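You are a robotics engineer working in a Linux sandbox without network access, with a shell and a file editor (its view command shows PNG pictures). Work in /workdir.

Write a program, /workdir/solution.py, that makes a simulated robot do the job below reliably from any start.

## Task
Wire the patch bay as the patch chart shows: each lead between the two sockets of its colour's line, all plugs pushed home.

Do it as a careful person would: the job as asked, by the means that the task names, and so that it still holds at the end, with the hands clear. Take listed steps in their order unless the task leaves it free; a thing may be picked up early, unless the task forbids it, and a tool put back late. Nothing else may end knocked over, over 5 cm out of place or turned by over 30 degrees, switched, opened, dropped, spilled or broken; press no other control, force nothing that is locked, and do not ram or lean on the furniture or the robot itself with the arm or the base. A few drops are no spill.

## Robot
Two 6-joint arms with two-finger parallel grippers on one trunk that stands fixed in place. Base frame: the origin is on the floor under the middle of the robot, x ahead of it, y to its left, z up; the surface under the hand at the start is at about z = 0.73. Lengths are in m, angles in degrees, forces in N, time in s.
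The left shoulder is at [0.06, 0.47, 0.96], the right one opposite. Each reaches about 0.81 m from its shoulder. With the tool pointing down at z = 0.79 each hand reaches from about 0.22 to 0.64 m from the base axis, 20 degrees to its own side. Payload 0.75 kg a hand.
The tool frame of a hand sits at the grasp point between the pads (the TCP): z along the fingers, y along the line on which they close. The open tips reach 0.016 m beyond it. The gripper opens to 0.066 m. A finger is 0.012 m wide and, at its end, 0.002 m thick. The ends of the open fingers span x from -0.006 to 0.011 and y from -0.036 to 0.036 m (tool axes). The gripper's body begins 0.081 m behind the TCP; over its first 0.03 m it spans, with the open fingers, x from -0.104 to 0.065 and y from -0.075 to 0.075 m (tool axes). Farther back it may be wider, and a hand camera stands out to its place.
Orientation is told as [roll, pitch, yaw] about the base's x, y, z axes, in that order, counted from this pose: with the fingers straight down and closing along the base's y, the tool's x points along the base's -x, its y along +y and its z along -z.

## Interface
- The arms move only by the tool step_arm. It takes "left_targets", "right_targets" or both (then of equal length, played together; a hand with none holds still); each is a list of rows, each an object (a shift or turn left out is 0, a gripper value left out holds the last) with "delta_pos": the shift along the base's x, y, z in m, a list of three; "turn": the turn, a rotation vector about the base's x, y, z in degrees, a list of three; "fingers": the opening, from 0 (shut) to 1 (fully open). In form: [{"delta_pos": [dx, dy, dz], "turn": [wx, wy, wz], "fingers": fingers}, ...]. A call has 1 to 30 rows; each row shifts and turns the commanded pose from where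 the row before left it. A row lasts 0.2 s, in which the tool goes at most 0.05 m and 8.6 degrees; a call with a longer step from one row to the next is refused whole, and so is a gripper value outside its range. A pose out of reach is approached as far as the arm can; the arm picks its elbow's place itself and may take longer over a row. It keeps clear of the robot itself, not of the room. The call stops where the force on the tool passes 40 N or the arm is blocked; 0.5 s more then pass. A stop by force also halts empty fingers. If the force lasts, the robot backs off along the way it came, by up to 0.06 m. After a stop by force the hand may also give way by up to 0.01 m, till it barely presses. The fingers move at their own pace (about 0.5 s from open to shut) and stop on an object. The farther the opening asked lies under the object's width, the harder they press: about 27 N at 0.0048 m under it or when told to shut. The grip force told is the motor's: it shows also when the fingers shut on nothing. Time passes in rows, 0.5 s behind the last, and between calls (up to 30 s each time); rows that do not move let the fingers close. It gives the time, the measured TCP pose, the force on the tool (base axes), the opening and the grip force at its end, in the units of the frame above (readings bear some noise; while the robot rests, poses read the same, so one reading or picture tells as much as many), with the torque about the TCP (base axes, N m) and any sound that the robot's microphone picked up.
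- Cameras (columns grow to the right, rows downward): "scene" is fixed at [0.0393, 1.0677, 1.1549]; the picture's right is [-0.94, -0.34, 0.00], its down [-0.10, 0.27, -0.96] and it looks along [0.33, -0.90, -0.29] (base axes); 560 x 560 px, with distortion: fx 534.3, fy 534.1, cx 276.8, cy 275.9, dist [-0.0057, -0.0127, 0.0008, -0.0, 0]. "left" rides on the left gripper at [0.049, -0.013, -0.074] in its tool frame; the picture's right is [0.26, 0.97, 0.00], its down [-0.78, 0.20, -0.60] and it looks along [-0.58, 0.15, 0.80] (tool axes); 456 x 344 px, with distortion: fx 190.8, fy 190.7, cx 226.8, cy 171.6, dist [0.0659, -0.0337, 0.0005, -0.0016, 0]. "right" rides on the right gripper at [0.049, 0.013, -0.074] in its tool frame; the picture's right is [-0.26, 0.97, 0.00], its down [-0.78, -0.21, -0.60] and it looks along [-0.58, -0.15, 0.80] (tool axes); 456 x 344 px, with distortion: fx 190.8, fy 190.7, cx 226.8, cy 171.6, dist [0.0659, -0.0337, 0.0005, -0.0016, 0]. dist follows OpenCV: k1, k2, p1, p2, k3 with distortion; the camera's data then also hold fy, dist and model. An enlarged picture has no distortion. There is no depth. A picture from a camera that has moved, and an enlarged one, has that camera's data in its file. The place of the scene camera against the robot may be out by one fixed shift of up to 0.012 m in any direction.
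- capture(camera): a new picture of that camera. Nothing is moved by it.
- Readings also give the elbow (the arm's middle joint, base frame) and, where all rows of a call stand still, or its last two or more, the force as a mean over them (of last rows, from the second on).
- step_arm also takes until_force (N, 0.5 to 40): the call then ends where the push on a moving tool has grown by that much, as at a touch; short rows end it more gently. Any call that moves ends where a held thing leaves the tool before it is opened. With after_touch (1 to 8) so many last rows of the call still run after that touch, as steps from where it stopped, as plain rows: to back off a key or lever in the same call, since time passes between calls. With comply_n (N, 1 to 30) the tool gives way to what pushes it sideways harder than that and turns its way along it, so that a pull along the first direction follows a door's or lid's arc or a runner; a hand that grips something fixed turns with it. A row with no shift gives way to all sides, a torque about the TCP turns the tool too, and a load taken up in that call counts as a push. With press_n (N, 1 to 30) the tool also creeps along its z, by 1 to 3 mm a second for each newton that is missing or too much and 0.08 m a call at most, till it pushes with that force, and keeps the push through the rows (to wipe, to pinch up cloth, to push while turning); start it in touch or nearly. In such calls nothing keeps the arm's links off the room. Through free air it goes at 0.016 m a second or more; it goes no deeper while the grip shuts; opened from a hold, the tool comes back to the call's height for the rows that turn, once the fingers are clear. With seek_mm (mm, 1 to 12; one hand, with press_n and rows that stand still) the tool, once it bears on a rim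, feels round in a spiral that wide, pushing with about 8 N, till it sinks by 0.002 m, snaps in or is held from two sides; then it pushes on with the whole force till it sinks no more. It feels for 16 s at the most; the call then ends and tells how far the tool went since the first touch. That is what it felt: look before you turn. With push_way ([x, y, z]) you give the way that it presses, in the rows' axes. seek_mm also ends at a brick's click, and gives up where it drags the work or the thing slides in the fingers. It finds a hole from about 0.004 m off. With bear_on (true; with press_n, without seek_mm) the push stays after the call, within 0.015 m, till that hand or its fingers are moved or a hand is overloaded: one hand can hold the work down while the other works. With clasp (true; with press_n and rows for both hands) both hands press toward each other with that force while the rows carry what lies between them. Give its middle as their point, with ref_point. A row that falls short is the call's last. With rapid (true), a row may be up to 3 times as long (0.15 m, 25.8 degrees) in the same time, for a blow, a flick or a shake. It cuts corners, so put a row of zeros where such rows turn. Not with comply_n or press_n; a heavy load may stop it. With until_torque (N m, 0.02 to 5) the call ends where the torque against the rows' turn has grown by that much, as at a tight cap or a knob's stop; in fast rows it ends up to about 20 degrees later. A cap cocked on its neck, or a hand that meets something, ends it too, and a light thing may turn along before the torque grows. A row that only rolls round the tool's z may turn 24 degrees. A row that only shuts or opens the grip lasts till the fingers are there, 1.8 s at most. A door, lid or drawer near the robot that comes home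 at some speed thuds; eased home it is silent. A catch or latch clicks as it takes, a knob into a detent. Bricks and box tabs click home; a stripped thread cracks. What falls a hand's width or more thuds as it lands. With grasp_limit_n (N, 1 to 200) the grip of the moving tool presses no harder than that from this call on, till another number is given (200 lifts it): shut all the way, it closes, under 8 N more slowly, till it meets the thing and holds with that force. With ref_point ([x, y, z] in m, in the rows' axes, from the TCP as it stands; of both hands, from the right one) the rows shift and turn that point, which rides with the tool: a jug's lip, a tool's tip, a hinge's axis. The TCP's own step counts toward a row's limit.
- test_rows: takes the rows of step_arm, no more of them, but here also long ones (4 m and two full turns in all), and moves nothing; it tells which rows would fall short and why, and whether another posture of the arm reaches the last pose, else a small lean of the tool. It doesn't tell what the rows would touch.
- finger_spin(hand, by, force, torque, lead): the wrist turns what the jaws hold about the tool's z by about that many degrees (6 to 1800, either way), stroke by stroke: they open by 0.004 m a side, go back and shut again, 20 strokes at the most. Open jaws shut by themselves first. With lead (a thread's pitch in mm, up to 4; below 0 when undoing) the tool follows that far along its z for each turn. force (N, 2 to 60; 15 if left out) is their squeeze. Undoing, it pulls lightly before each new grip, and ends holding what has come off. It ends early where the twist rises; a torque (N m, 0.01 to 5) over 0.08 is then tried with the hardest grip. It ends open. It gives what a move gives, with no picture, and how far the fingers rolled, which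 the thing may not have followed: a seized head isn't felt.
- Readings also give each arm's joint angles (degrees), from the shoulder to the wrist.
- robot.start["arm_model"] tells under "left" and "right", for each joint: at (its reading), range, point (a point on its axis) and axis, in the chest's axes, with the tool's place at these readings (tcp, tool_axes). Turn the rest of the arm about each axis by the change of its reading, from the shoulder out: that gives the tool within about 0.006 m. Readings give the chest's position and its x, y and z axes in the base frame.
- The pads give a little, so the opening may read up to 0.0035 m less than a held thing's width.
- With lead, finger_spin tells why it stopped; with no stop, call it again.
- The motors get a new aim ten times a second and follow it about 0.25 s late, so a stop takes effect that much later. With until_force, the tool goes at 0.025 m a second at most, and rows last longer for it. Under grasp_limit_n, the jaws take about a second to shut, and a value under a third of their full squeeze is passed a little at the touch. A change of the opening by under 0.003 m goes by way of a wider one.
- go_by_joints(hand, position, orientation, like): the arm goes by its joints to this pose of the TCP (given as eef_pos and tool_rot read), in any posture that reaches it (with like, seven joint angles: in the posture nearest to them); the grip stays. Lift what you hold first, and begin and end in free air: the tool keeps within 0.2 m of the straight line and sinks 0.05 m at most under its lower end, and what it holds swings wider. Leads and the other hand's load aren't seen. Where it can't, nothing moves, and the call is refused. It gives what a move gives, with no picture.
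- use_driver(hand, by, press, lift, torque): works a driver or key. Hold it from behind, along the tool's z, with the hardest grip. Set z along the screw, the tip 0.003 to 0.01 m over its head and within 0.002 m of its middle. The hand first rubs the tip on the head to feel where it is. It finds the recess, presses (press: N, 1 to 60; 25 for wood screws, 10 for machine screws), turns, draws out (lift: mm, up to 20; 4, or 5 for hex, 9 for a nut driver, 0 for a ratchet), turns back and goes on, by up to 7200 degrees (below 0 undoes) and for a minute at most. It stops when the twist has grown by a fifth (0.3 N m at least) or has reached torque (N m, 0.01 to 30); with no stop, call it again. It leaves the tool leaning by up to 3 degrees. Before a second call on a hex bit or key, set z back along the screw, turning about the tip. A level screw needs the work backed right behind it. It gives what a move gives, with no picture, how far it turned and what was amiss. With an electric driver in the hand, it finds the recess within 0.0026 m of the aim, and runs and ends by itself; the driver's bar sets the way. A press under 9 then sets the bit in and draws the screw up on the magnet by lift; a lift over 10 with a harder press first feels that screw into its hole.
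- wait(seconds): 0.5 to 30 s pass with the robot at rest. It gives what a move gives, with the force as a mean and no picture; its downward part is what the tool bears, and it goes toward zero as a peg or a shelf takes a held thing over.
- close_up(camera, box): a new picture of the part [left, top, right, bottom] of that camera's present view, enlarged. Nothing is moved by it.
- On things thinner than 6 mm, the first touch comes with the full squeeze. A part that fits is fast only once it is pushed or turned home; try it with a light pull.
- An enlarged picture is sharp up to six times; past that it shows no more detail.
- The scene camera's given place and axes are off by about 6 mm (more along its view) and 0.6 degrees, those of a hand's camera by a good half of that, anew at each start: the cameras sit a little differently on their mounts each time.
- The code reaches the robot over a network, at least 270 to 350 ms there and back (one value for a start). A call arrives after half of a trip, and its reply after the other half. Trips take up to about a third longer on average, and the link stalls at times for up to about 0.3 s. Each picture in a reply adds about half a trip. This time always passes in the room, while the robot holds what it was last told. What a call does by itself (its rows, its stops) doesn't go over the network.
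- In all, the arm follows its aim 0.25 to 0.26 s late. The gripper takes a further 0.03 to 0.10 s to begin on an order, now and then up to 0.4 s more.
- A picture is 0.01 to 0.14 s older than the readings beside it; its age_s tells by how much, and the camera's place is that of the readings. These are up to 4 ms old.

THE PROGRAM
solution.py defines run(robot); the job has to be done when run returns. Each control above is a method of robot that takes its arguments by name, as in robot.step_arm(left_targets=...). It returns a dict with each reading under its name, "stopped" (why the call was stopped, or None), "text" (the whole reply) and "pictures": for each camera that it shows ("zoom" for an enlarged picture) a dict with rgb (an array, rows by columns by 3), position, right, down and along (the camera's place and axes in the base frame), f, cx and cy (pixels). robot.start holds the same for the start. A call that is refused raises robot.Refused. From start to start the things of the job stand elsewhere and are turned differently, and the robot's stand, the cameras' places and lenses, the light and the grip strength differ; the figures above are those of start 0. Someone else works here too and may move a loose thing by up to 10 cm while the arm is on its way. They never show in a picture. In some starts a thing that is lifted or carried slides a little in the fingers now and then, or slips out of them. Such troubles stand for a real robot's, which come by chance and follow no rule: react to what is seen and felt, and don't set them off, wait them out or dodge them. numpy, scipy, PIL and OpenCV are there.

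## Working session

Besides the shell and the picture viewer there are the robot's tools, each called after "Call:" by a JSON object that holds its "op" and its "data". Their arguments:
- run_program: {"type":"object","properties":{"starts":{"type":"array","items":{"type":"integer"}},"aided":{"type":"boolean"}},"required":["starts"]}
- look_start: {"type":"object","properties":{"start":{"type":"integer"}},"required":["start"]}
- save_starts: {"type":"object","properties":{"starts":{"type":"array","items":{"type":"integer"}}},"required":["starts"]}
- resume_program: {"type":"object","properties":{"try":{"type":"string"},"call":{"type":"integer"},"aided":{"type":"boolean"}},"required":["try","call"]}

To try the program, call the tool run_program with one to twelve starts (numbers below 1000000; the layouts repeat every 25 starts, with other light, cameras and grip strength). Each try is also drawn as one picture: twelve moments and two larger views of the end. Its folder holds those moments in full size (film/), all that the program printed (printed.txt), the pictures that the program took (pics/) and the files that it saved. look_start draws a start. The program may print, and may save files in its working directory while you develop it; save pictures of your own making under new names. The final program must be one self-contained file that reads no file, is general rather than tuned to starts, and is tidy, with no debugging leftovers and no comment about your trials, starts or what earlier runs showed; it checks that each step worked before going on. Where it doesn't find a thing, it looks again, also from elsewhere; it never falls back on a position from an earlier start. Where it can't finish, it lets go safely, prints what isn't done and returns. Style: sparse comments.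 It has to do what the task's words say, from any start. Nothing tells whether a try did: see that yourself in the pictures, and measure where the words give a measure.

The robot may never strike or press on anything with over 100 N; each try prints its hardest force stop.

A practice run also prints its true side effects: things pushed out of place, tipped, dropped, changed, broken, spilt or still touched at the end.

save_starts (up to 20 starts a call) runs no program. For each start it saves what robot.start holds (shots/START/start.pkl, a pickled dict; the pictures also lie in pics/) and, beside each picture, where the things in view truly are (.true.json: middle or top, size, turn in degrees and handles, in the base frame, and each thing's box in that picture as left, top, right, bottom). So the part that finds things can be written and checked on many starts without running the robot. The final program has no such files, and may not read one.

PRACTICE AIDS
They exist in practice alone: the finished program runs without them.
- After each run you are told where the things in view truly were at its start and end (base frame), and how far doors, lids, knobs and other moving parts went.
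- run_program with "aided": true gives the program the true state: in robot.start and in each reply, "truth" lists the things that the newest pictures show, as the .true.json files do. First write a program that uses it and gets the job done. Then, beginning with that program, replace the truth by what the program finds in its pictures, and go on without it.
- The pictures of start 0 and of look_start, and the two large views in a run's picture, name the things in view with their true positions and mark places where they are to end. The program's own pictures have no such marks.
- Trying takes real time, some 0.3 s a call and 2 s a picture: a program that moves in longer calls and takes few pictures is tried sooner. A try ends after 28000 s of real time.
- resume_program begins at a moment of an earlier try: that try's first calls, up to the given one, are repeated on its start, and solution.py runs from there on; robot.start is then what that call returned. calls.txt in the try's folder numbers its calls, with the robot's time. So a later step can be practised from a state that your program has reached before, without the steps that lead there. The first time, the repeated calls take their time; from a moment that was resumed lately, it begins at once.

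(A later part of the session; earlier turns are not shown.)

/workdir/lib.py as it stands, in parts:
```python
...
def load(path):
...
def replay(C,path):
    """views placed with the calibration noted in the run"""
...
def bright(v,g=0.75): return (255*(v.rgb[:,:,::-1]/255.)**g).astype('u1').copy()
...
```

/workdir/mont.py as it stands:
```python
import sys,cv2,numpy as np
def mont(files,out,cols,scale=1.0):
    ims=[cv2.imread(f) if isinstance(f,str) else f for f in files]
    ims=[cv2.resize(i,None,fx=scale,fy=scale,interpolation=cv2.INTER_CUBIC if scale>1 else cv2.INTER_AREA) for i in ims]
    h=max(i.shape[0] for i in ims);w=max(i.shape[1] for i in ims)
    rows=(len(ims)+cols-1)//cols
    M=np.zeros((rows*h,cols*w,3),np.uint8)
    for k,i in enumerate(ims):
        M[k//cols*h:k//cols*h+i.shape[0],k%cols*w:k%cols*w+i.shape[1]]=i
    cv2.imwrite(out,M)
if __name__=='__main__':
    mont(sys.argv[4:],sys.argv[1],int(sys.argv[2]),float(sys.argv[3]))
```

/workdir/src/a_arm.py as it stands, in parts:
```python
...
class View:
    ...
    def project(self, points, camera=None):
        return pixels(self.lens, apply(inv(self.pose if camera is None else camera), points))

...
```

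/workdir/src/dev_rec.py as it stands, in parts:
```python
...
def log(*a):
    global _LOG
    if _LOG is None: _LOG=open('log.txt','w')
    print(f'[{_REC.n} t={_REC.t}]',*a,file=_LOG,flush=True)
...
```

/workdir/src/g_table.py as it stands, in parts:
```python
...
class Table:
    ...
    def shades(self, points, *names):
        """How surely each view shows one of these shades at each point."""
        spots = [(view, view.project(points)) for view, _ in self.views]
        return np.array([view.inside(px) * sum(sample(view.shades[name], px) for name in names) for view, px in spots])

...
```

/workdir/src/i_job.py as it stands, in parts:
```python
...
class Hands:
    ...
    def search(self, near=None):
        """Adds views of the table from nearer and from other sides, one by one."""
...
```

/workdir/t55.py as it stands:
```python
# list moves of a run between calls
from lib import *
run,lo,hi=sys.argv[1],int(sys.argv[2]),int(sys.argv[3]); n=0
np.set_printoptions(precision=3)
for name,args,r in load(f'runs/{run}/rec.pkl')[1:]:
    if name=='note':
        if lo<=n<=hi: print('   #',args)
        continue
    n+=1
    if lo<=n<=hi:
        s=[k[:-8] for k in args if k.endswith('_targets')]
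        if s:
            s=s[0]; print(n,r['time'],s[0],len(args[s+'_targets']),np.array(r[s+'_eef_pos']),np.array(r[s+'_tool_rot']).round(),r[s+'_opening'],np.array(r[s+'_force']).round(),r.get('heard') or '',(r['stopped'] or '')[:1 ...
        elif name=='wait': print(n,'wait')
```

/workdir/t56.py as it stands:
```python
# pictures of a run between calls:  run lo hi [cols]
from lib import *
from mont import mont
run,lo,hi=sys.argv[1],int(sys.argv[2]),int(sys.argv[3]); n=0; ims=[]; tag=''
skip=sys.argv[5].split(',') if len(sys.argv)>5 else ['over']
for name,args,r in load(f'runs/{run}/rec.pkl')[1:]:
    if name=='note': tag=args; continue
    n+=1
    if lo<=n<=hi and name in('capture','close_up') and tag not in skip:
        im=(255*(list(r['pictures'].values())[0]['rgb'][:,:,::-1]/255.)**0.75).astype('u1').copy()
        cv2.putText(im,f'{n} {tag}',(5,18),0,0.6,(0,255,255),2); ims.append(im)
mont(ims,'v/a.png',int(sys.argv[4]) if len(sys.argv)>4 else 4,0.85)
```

View /workdir/runs/018_start31/film.png

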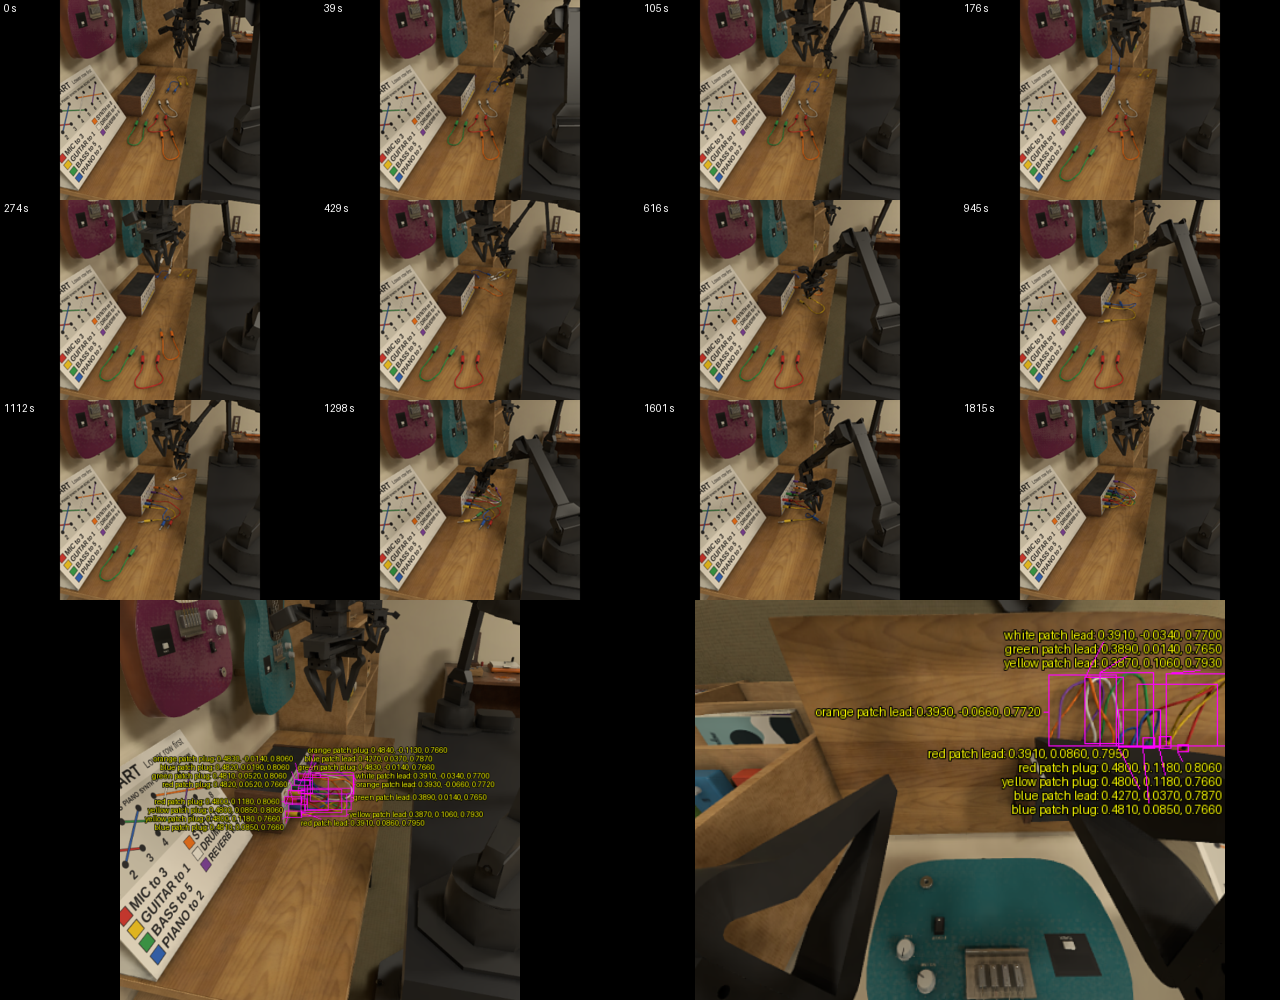

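```bash
cd /workdir && awk -F'[][ ]' '$2>=306 && $2<=328' runs/018_start29/log.txt | cut -c1-170; python3 t55.py 018_start29 306 324; python3 t56.py 018_start29 306 322 4; cp v/a.png v/b.png; python3 t56.py 018_start39 291 308 4; cp v/a.png v/c.png;  python3 top.py v/d.png 2 018_start29:306,328 018_start39:291,313; python3 -c "
import cv2,numpy as np
I=[cv2.imread(f'v/{n}.png') for n in 'bcd']; W=1560
cv2.imwrite('v/a.png',np.vstack([cv2.resize(i,(W,i.shape[0]*W//i.shape[1])) for i in I]))"
```

```text
[306 t=667.7] berth yellow [array([-18.562,  21.011]), array([-15.312, -92.989])]
[306 t=667.7] plugs blue [(array([-0.099, -0.125]), -64, 0.72), (array([-0.09 , -0.114]), -77, 0.63)]
[306 t=667.7] proper 1 ('left', 12, True)
[306 t=667.7] ===== blue 1 left 12 22 0
[309 t=681.2] hover [ 2.25 -6.25  0.  ] 2.5 0.72
[311 t=683.4] hover [0.25 0.   0.  ] 2.3 0.74
[311 t=683.4] triangulated [ 0.163 -0.81  -1.5  ] 0.0 0.72
[311 t=683.4] finger room -0.11 0.001 0.028 covered
[313 t=688.1] down [-0.998  2.081 -0.319] 0.669941564196197
[314 t=693.9] shut 0.6529079446344621 0.0255
[315 t=693.9] TROUBLE <run_path>.Trouble: the fingers did not close well on the blue plug
[315 t=693.9] let go 0.0255 31.1
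[319 t=702.2]    step_arm None ['heard: thud, thud']
[322 t=707.0] relocate [-1.  0.  0.] 14.3 14.3
[322 t=707.0] follow [ 5  3  2  1  6  4 11 10  9  8 15 14 13 12] [ 0.38 -0.27  0.  ] 0.09762394348594229
[327 t=712.8] berth yellow [array([-16.866,  18.602])]
[327 t=712.8] plugs blue [(array([-0.139,  0.262]), -18, 0.91), (array([-0.126,  0.313]), -15, 0.89)]
[327 t=712.8] proper 1 ('left', 10, True)
[327 t=712.8] ===== blue 1 left 10 22 20
   # step
307 677.2 r 5 [ 0.332 -0.428  1.103] [-2.  1. 16.] 0.0659 [7. 1. 5.]  
308 681.2 l 15 [ 0.41  -0.041  0.808] [  4. -20. -71.] 0.028 [-9. 12.  2.]  
   # hover
310 683.4 l 2 [ 0.386 -0.07   0.792] [  5. -22. -70.] 0.028 [-7. 12.  2.]  
   # hover
312 686.5 l 6 [ 0.39  -0.072  0.748] [  5. -22. -66.] 0.028 [-5.  9.  4.]  
313 688.1 l 1 [ 0.39  -0.072  0.748] [  5. -22. -66.] 0.0253 [-6. 13.  4.]  
314 693.9 l 1 [ 0.389 -0.073  0.748] [  5. -22. -66.] 0.0255 [-4.  7.  4.]  
   # badgrip
316 695.9 l 1 [ 0.389 -0.073  0.748] [  5. -22. -67.] 0.026 [-6. 11.  5.]  
317 697.4 l 3 [ 0.388 -0.071  0.768] [  5. -21. -66.] 0.026 [ 10. -16.  -7.]  
318 701.0 l 13 [0.345 0.361 1.117] [  5.  -2. -18.] 0.026 [-0. -1. -6.]  
319 702.2 l 1 [0.345 0.362 1.118] [  5.  -2. -18.] 0.0659 [ 1. -1. -4.] thud, thud 
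320 704.1 r 5 [ 0.336 -0.237  1.093] [-3.  0. 18.] 0.0659 [-7. -6. -6.]  
321 707.0 l 10 [0.35  0.08  0.937] [  6. -40. -20.] 0.0659 [-4.  8.  0.]  
   # bay
323 712.8 l 8 [0.345 0.365 1.104] [  4.  -1. -17.] 0.0659 [-7.  3. -6.]  
   # over
   # over
```

View /workdir/v/a.png

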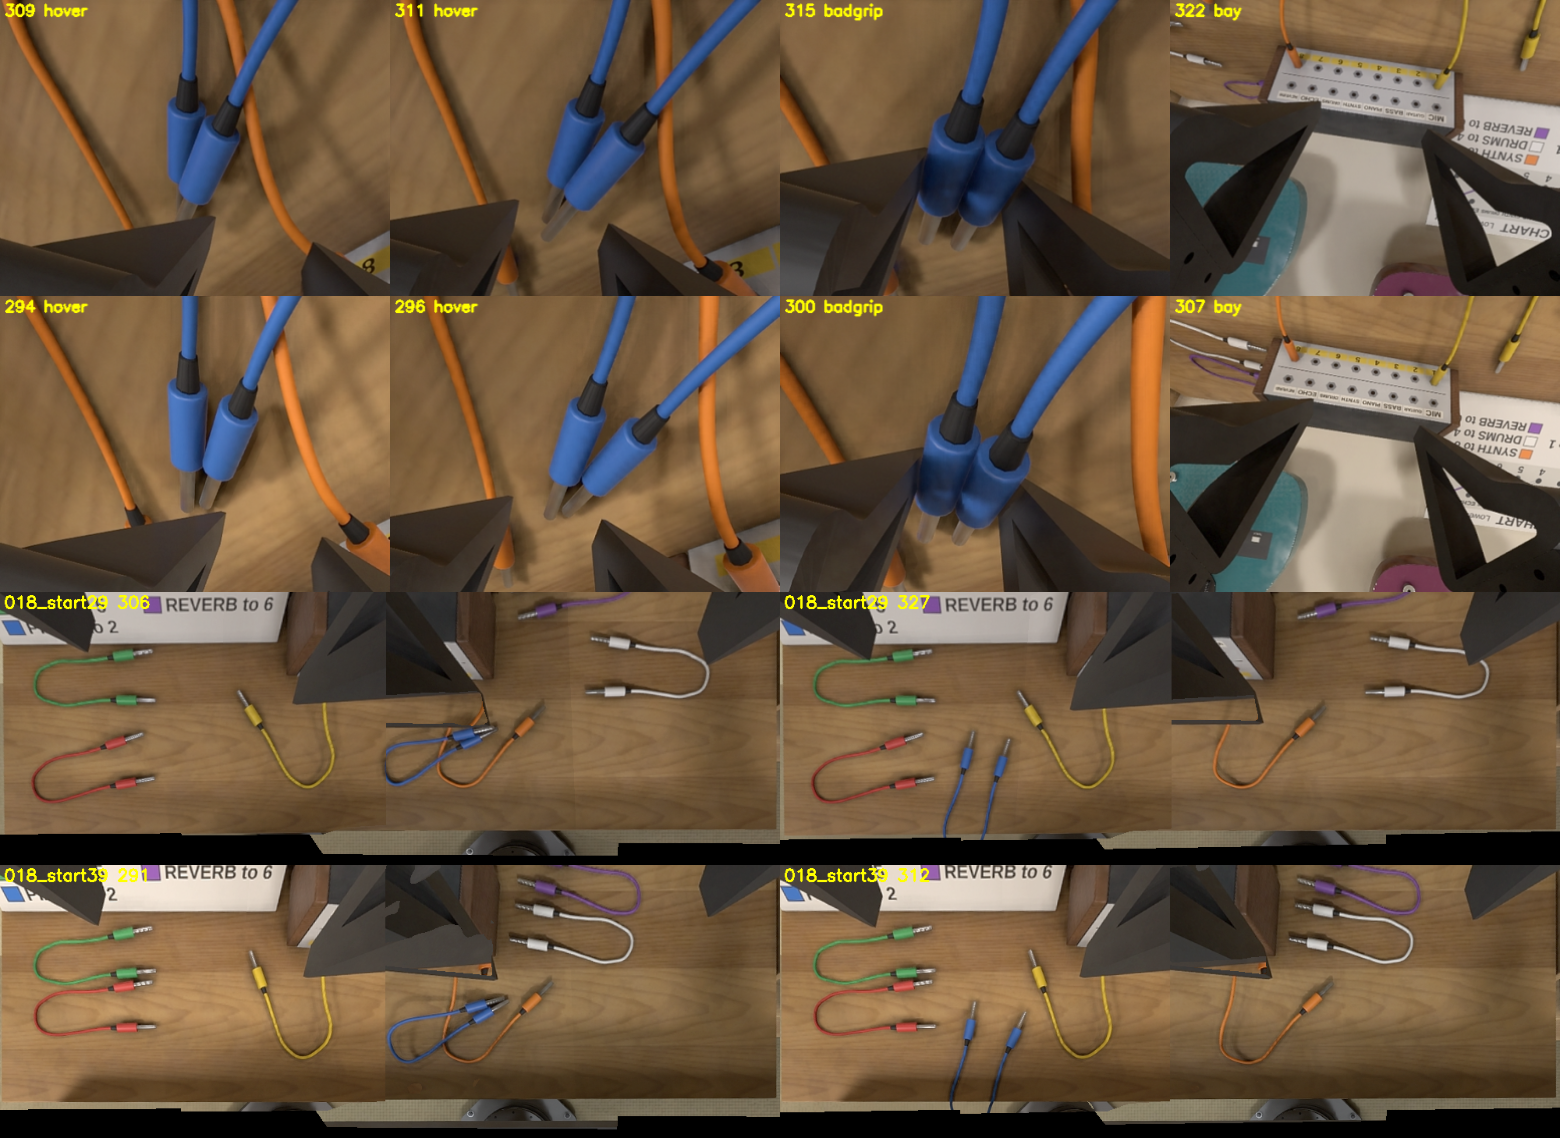

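```bash
cd /workdir && python3 t42.py 018_start31:7-18
```

```text
(no output)
```

View /workdir/v/a.png

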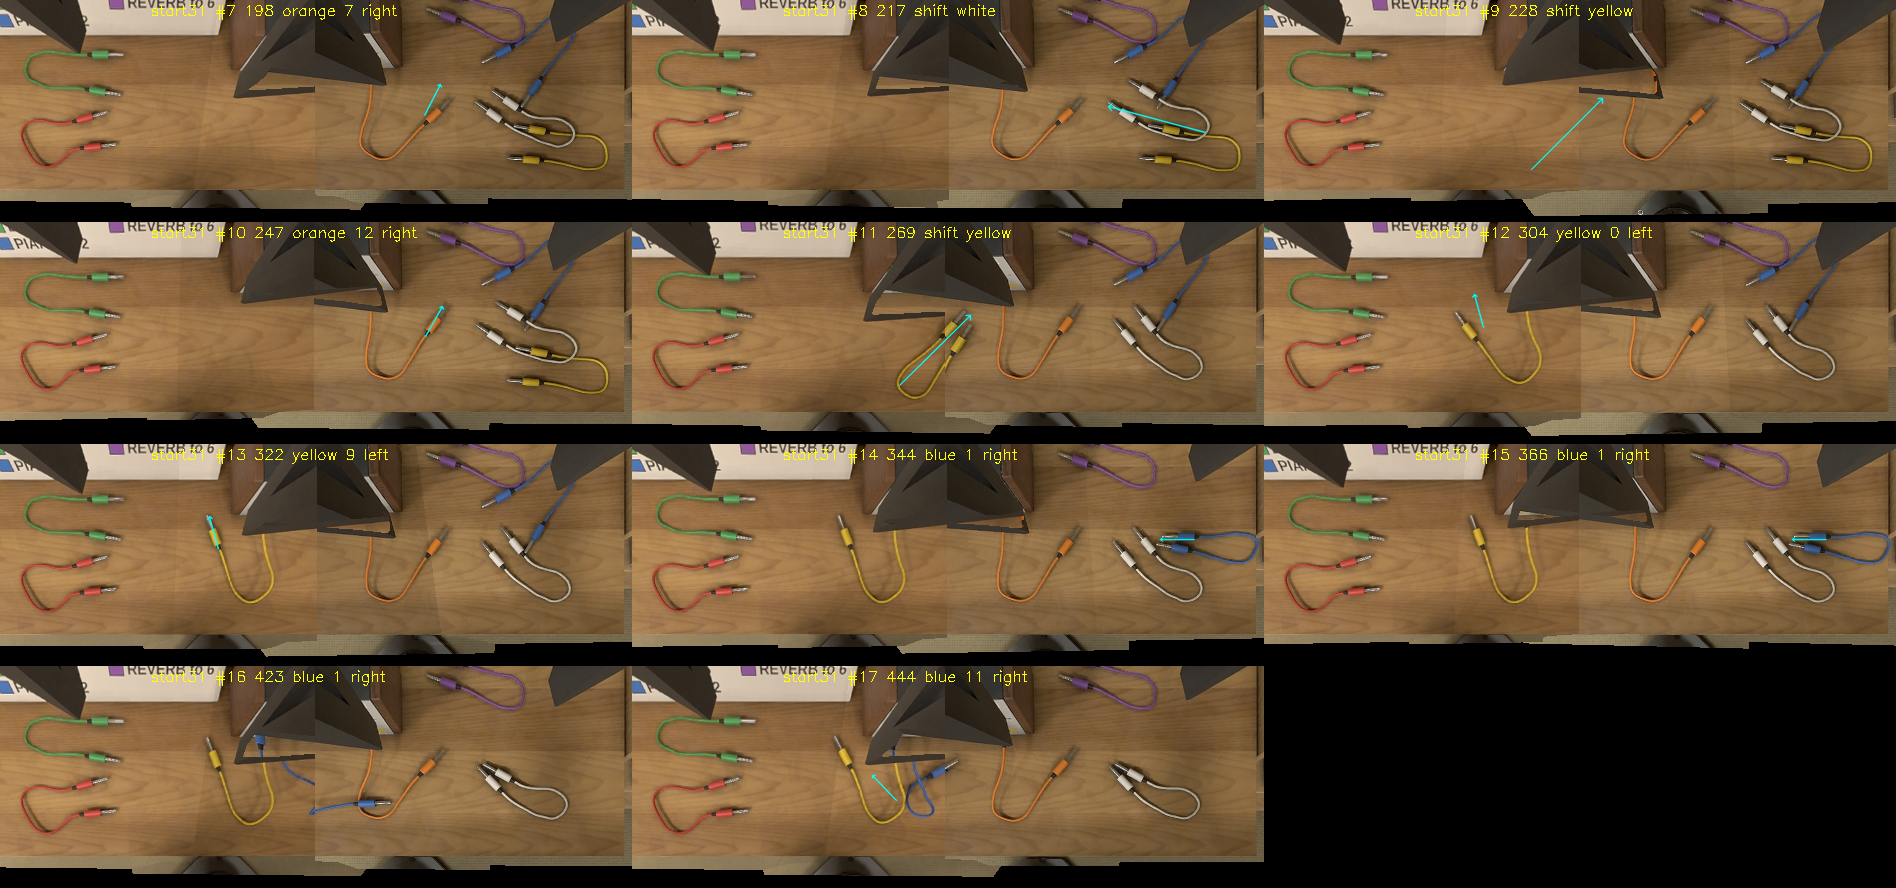

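```bash
cd /workdir && grep -h -B2 "not where it was\|cannot be pinched" runs/018_*/log.txt | grep -v "^--" | cut -c1-140 | head -40; cat t77.py; python3 top.py v/d.png 2 018_start40:171,286 018_start32:105,116; python3 t77.py 018_start40:173,174,288,289 018_start32:107,108 ; python3 -c "
import cv2,numpy as np
I=[cv2.imread(f'v/{n}.png') for n in 'ad']; W=1560
cv2.imwrite('v/a.png',np.vstack([cv2.resize(i,(W,i.shape[0]*W//i.shape[1])) for i in I]))"
```

```text
[216 t=425.4] ===== yellow lift to right 18 0 30 55 0 [0.03 0.05] -30
[218 t=455.1] cord -1.0 10.0 0.97
[218 t=455.1] TROUBLE <run_path>.Trouble: the yellow cable cannot be pinched there
[217 t=456.8] ===== yellow lift to right 15 180 15 40 0 [0.04 0.09] -45
[219 t=482.1] cord -1.0 20.0 0.95
[219 t=482.1] TROUBLE <run_path>.Trouble: the yellow cable cannot be pinched there
[105 t=193.0] ===== white trail to right 21 180 -15 58 0 [ 0.32 -0.51] 105
[108 t=214.4] cord -0.5 10.0 0.26
[108 t=214.4] TROUBLE <run_path>.Trouble: the white cable is not where it was
[153 t=319.9] ===== white lift to left 24 0 15 97 80 [0.23 0.51] -90
[155 t=351.8] cord -2.5 10.0 0.88
[155 t=351.8] TROUBLE <run_path>.Trouble: the white cable cannot be pinched there
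[201 t=477.7] ===== white lift to right 29 180 -15 137 0 [ 0.18 -0.37] 60
[203 t=514.8] cord -5.5 15.0 0.91
[203 t=514.8] TROUBLE <run_path>.Trouble: the white cable cannot be pinched there
[171 t=342.6] ===== white lift to right 9 180 30 135 15 [ 0.29 -0.27] -90
[173 t=379.3] cord 6.0 0.0 0.39
[173 t=379.3] TROUBLE <run_path>.Trouble: the white cable is not where it was
[286 t=669.1] ===== white lift to right 9 0 30 136 15 [ 0.29 -0.27] -90
[288 t=706.0] cord 5.5 0.0 0.42
[288 t=706.0] TROUBLE <run_path>.Trouble: the white cable is not where it was
[297 t=721.5] ===== white trail to left 8 180 0 107 80 [0.215 0.49 ] -90
[300 t=760.8] cord -2.0 0.0 0.97
[300 t=760.8] TROUBLE <run_path>.Trouble: the white cable cannot be pinched there
from lib import *
from mont import mont
ims=[]
for spec in sys.argv[1:]:
    run,ns=spec.split(':'); ns=list(map(int,ns.split(','))); n=0
    for name,args,r in load(f'runs/{run}/rec.pkl')[1:]:
        if name=='note': continue
        n+=1
        if n in ns:
            im=(255*(list(r['pictures'].values())[0]['rgb'][:,:,::-1]/255.)**0.75).astype('u1').copy()
            cv2.putText(im,f'{run[4:]} {n}',(5,18),0,0.6,(0,255,255),2); ims.append(im)
mont(ims,'v/a.png',4,0.8)Traceback (most recent call last):
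  File "/workdir/t77.py", line 10, in <module>
    im=(255*(list(r['pictures'].values())[0]['rgb'][:,:,::-1]/255.)**0.75).astype('u1').copy()
             ~~~~~~~~~~~~~~~~~~~~~~~~~~~~^^^
IndexError: list index out of range
```

View /workdir/v/a.png

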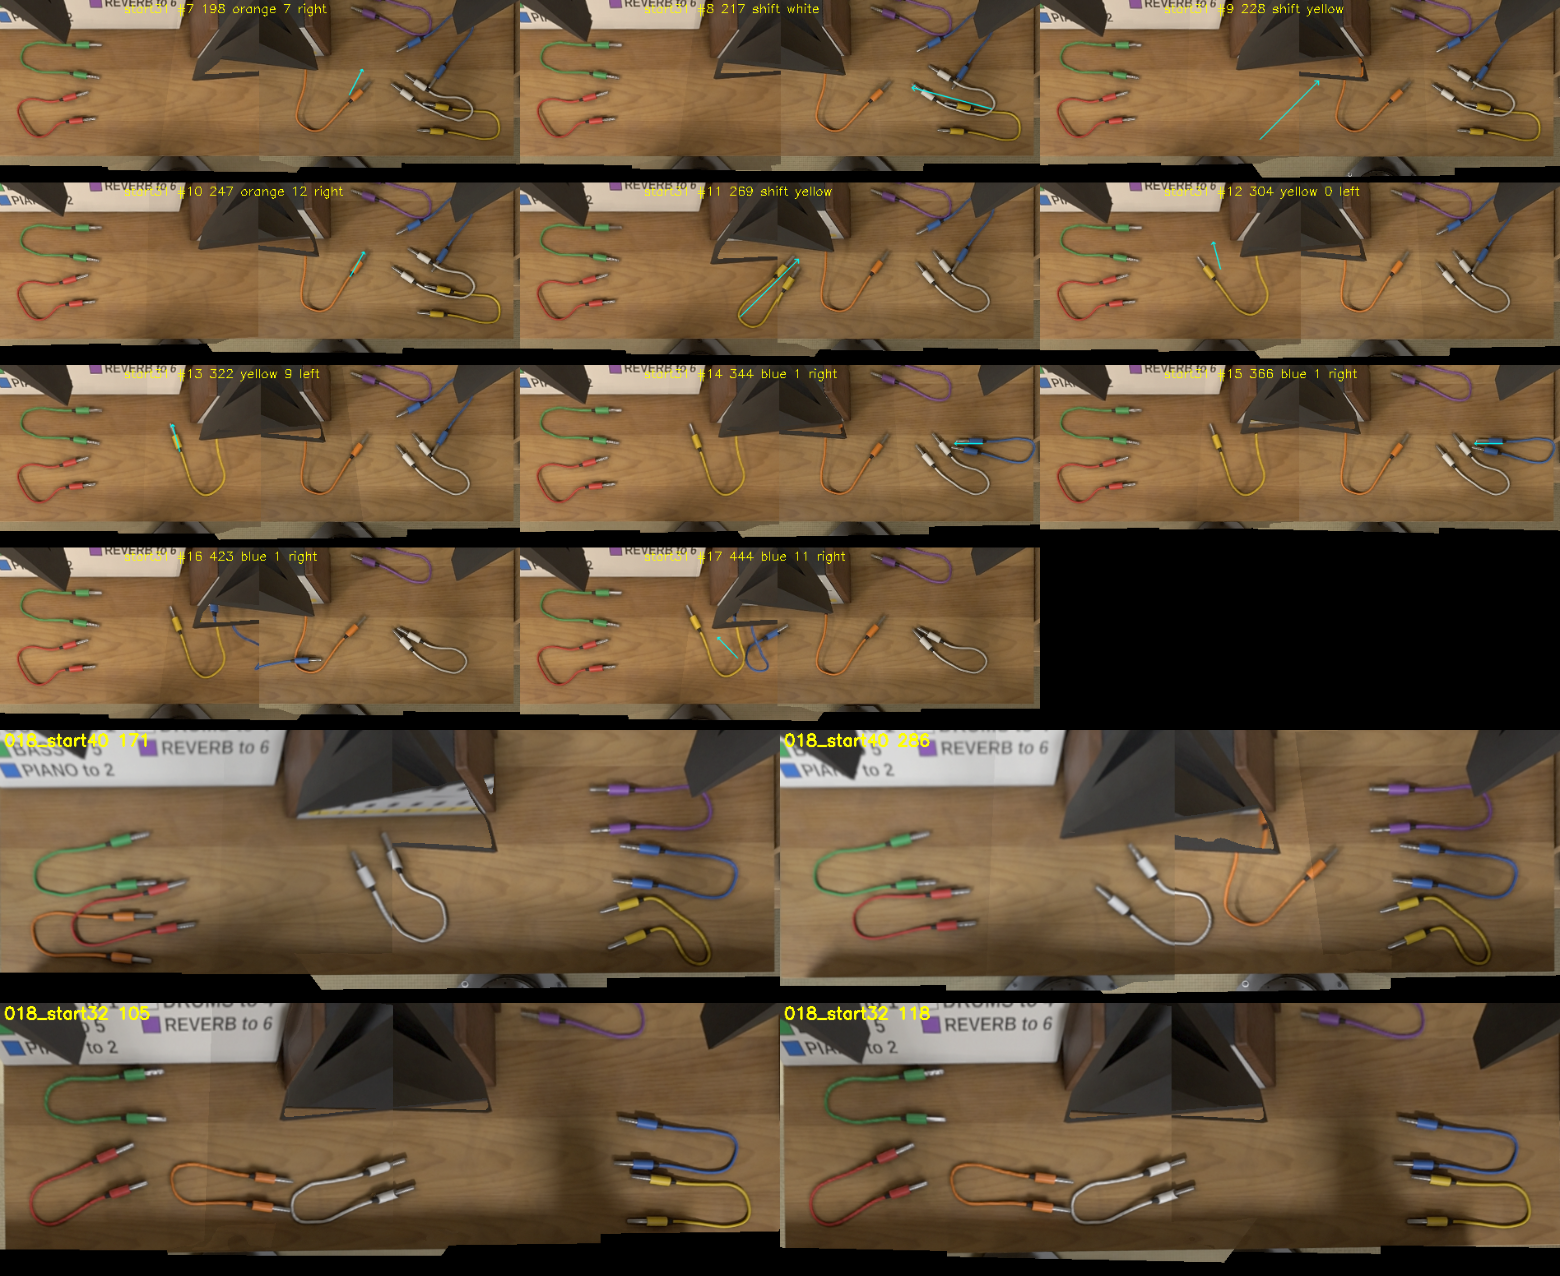

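```bash
cd /workdir && cat > t87.py <<'E'
from top import *
ims=[]
for spec in sys.argv[1:]:
    run,ns=spec.split(':'); rig,bay,V=replay(C,f'runs/{run}/rec.pkl')
    for v in V: 
        if v.tag in('over',) and v.n<70: v.shades
    for v in V:
        if str(v.n) in ns.split(','):
            im=bright(v); u,w=v.project(v.kw['point']); cv2.circle(im,(int(u),int(w)),4,(0,255,0),1); cv2.putText(im,f'{run} {v.n}',(5,18),0,0.6,(0,255,255),2)
            ims+=[im,cv2.cvtColor((255*v.shades[v.kw['colour']]).astype('u1'),cv2.COLOR_GRAY2BGR)]
mont(ims,'v/a.png',4,0.8)
E
python3 t87.py 018_start40:173,288 018_start32:108
```

```text
(no output)
```

View /workdir/v/a.png

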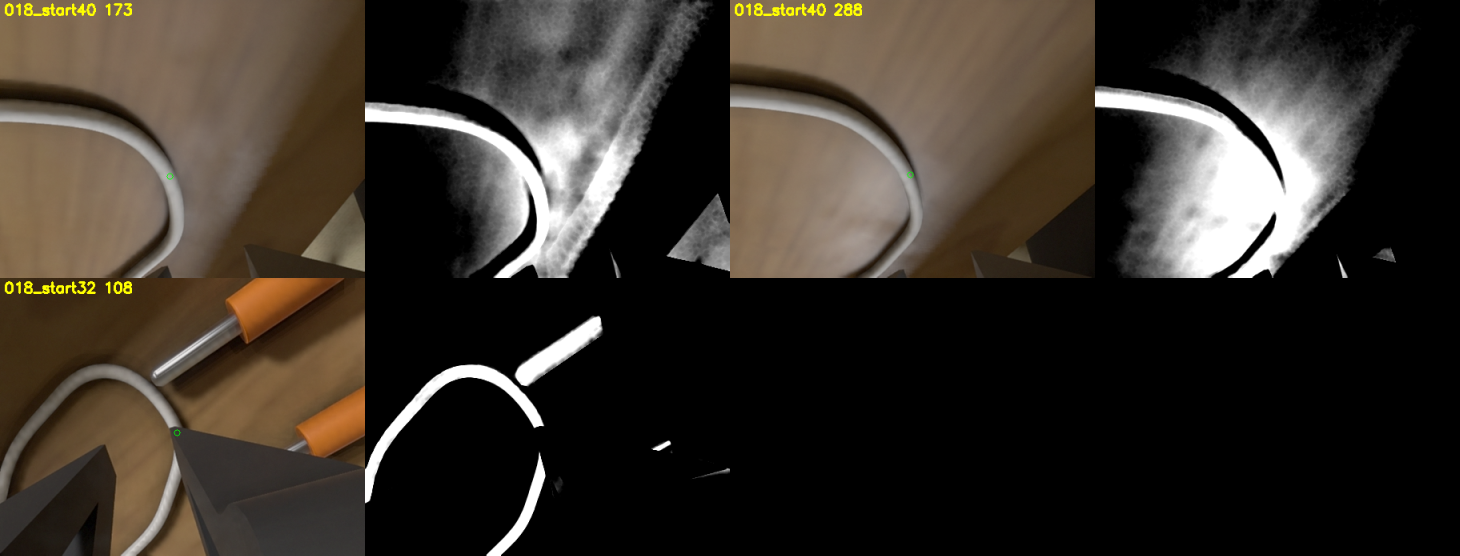

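```bash
cd /workdir && python3 - <<'E'
import re,glob
n=bad=0
for f in sorted(glob.glob('runs/01[68]_*/log.txt')):
    filled=set(); cur=None
    for l in open(f):
        m=re.search(r'===== \w+ (\d+) ',l)
        if m: cur=int(m[1])
        if 'heard' in l and 'snap' in l: filled.add(cur)
        m=re.search(r'follow \[([ \d]*)\]',l)
        if m:
            n+=1; e=set(map(int,m[1].split()))
            if e&filled: bad+=1; print(f,l[:90].strip(),sorted(e&filled))
print(n,bad)
E
grep -h "held " runs/018_start37/log.txt | head -12; grep -l "pop" runs/01[3-8]_*/log.txt
```

```text
runs/016_start46/log.txt [1029 t=1885.6] follow [4] [-8.056 -3.302  0.   ] -0.21079719037878575 [4]
runs/016_start46/log.txt [1073 t=1959.4] follow [4] [-6.825  4.936  0.   ] -0.17946725439919547 [4]
runs/016_start46/log.txt [1195 t=2188.0] follow [6 4] [ 21.549 -26.097   0.   ] 2.7340713709835405 [4]
317 3
[247 t=624.7] held 0.65 [ 3.685 -0.412 11.649] 19.9 0.0118
[249 t=626.8] held 0.62 [ 4.316 -0.562 11.34 ] 20.3 0.0118
[279 t=689.3] held 0.65 [ 3.195 -0.421  9.956] 22.5 0.0123
[281 t=691.4] held 0.67 [ 3.017 -0.465 10.176] 22.5 0.0123
[311 t=754.9] held 0.67 [ 3.466 -0.342 10.925] 23.3 0.0123
[313 t=757.1] held 0.68 [ 3.467 -0.378 10.811] 23.2 0.0123
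[343 t=819.6] held 0.65 [ 4.526 -0.478  9.802] 26.8 0.0122
[345 t=821.4] held 0.67 [ 4.775 -0.657 10.147] 27.2 0.0122
[375 t=884.2] held 0.71 [ 4.054 -0.431  7.857] 29.4 0.012
[377 t=886.3] held 0.72 [ 4.382 -0.413  7.868] 29.7 0.012
[407 t=949.4] held 0.69 [ 3.583 -0.089 10.242] 27.5 0.0124
[409 t=951.5] held 0.66 [ 3.46  -0.75  10.708] 27.7 0.0124
runs/014_start10/log.txt
```

```bash
cd /workdir && grep -hE "\] (held|lifted) " runs/01[4-8]_*/log.txt | awk '{print $4}' | sort -n | uniq -c | head -40 | tr '\n' ';'; echo; grep -E "\] (held|lifted) 0\.([0-4]|5[0-5]|5 )" runs/01[4-8]_*/log.txt | cut -c1-130; python3 - <<'E'
from lib import *
E=[]
for f in sorted(glob.glob('runs/01[3-8]_*/rec.pkl')):
    with open(f,'rb') as h:
        while True:
            try: e=pickle.load(h)
            except Exception: break
            if e[0]=='note' and e[1]=='calibrated':
                E+=[(f[-18:-8].split('start')[-1],k,*(1000*er[13:16])) for k,er in enumerate(e[2]['errors'])]; break
D={e[:2]:e[2:] for e in E}; A=np.array(list(D.values())); print(len(A),A.std(0),np.abs(A).max(0),np.sort(np.linalg.norm(A,axis=1))[-6:])
E
```

```text
      1 0.23;      1 0.35;      1 0.47;      2 0.48;      1 0.49;      3 0.5;      1 0.51;      1 0.52;      1 0.53;      1 0.55;      2 0.57;      5 0.58;      2 0.59;      2 0.6;      5 0.62;      6 0.63;      6 0.64;      8 0.65;      6 0.66;      7 0.67;      2 0.68;      8 0.69;      5 0.7;      6 0.71;      5 0.72;      5 0.73;      8 0.74;      4 0.75;     10 0.76;     15 0.77;     13 0.78;     19 0.79;     35 0.8;     24 0.81;     37 0.82;     49 0.83;     59 0.84;     54 0.85;     63 0.86;     77 0.87;
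runs/014_start10/log.txt:[646 t=1278.8] held 0.52 [6.186 0.728 7.136] 0.1 0.0125
runs/014_start13/log.txt:[685 t=1717.8] lifted 0.5 [-7.631 -0.263 20.88 ] 22.4 0.0122 False
runs/014_start9/log.txt:[510 t=1109.1] held 0.48 [ 0.837 -1.051  8.955] 7.3 0.0121
runs/016_start46/log.txt:[583 t=1172.5] held 0.49 [ 3.927 -0.974 11.551] -20.7 0.0119
runs/016_start46/log.txt:[622 t=1239.7] lifted 0.5 [ 8.76  -0.791 21.097] 19.5 0.0072 False
runs/016_start46/log.txt:[680 t=1329.7] lifted 0.23 [ 3.225  0.955 18.486] 42.2 0.0029 False
runs/016_start46/log.txt:[837 t=1567.9] held 0.51 [ 0.361 -1.088  9.265] -9.1 0.0124
runs/016_start46/log.txt:[883 t=1642.5] held 0.53 [ 5.678 -0.515  9.428] -16.1 0.0123
runs/016_start46/log.txt:[1002 t=1843.3] held 0.35 [ 3.387 -0.99  10.285] -6.4 0.0123
runs/016_start46/log.txt:[1027 t=1882.9] held 0.48 [ 4.313  0.396 11.344] 26.1 0.0125
runs/016_start46/log.txt:[1071 t=1956.9] held 0.47 [7.44  0.058 4.922] -17.0 0.012
runs/018_start31/log.txt:[801 t=1564.4] lifted 0.5 [-0.478  0.222 12.252] 29.2 0.0122 True
runs/018_start31/log.txt:[849 t=1674.2] held 0.55 [ 6.516 -0.28   6.177] 30.0 0.0121
72 [2.7861 2.0794 3.1847] [6.4041 5.7651 8.536 ] [6.854  6.8801 7.0267 7.3699 7.5407 9.2834]
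```

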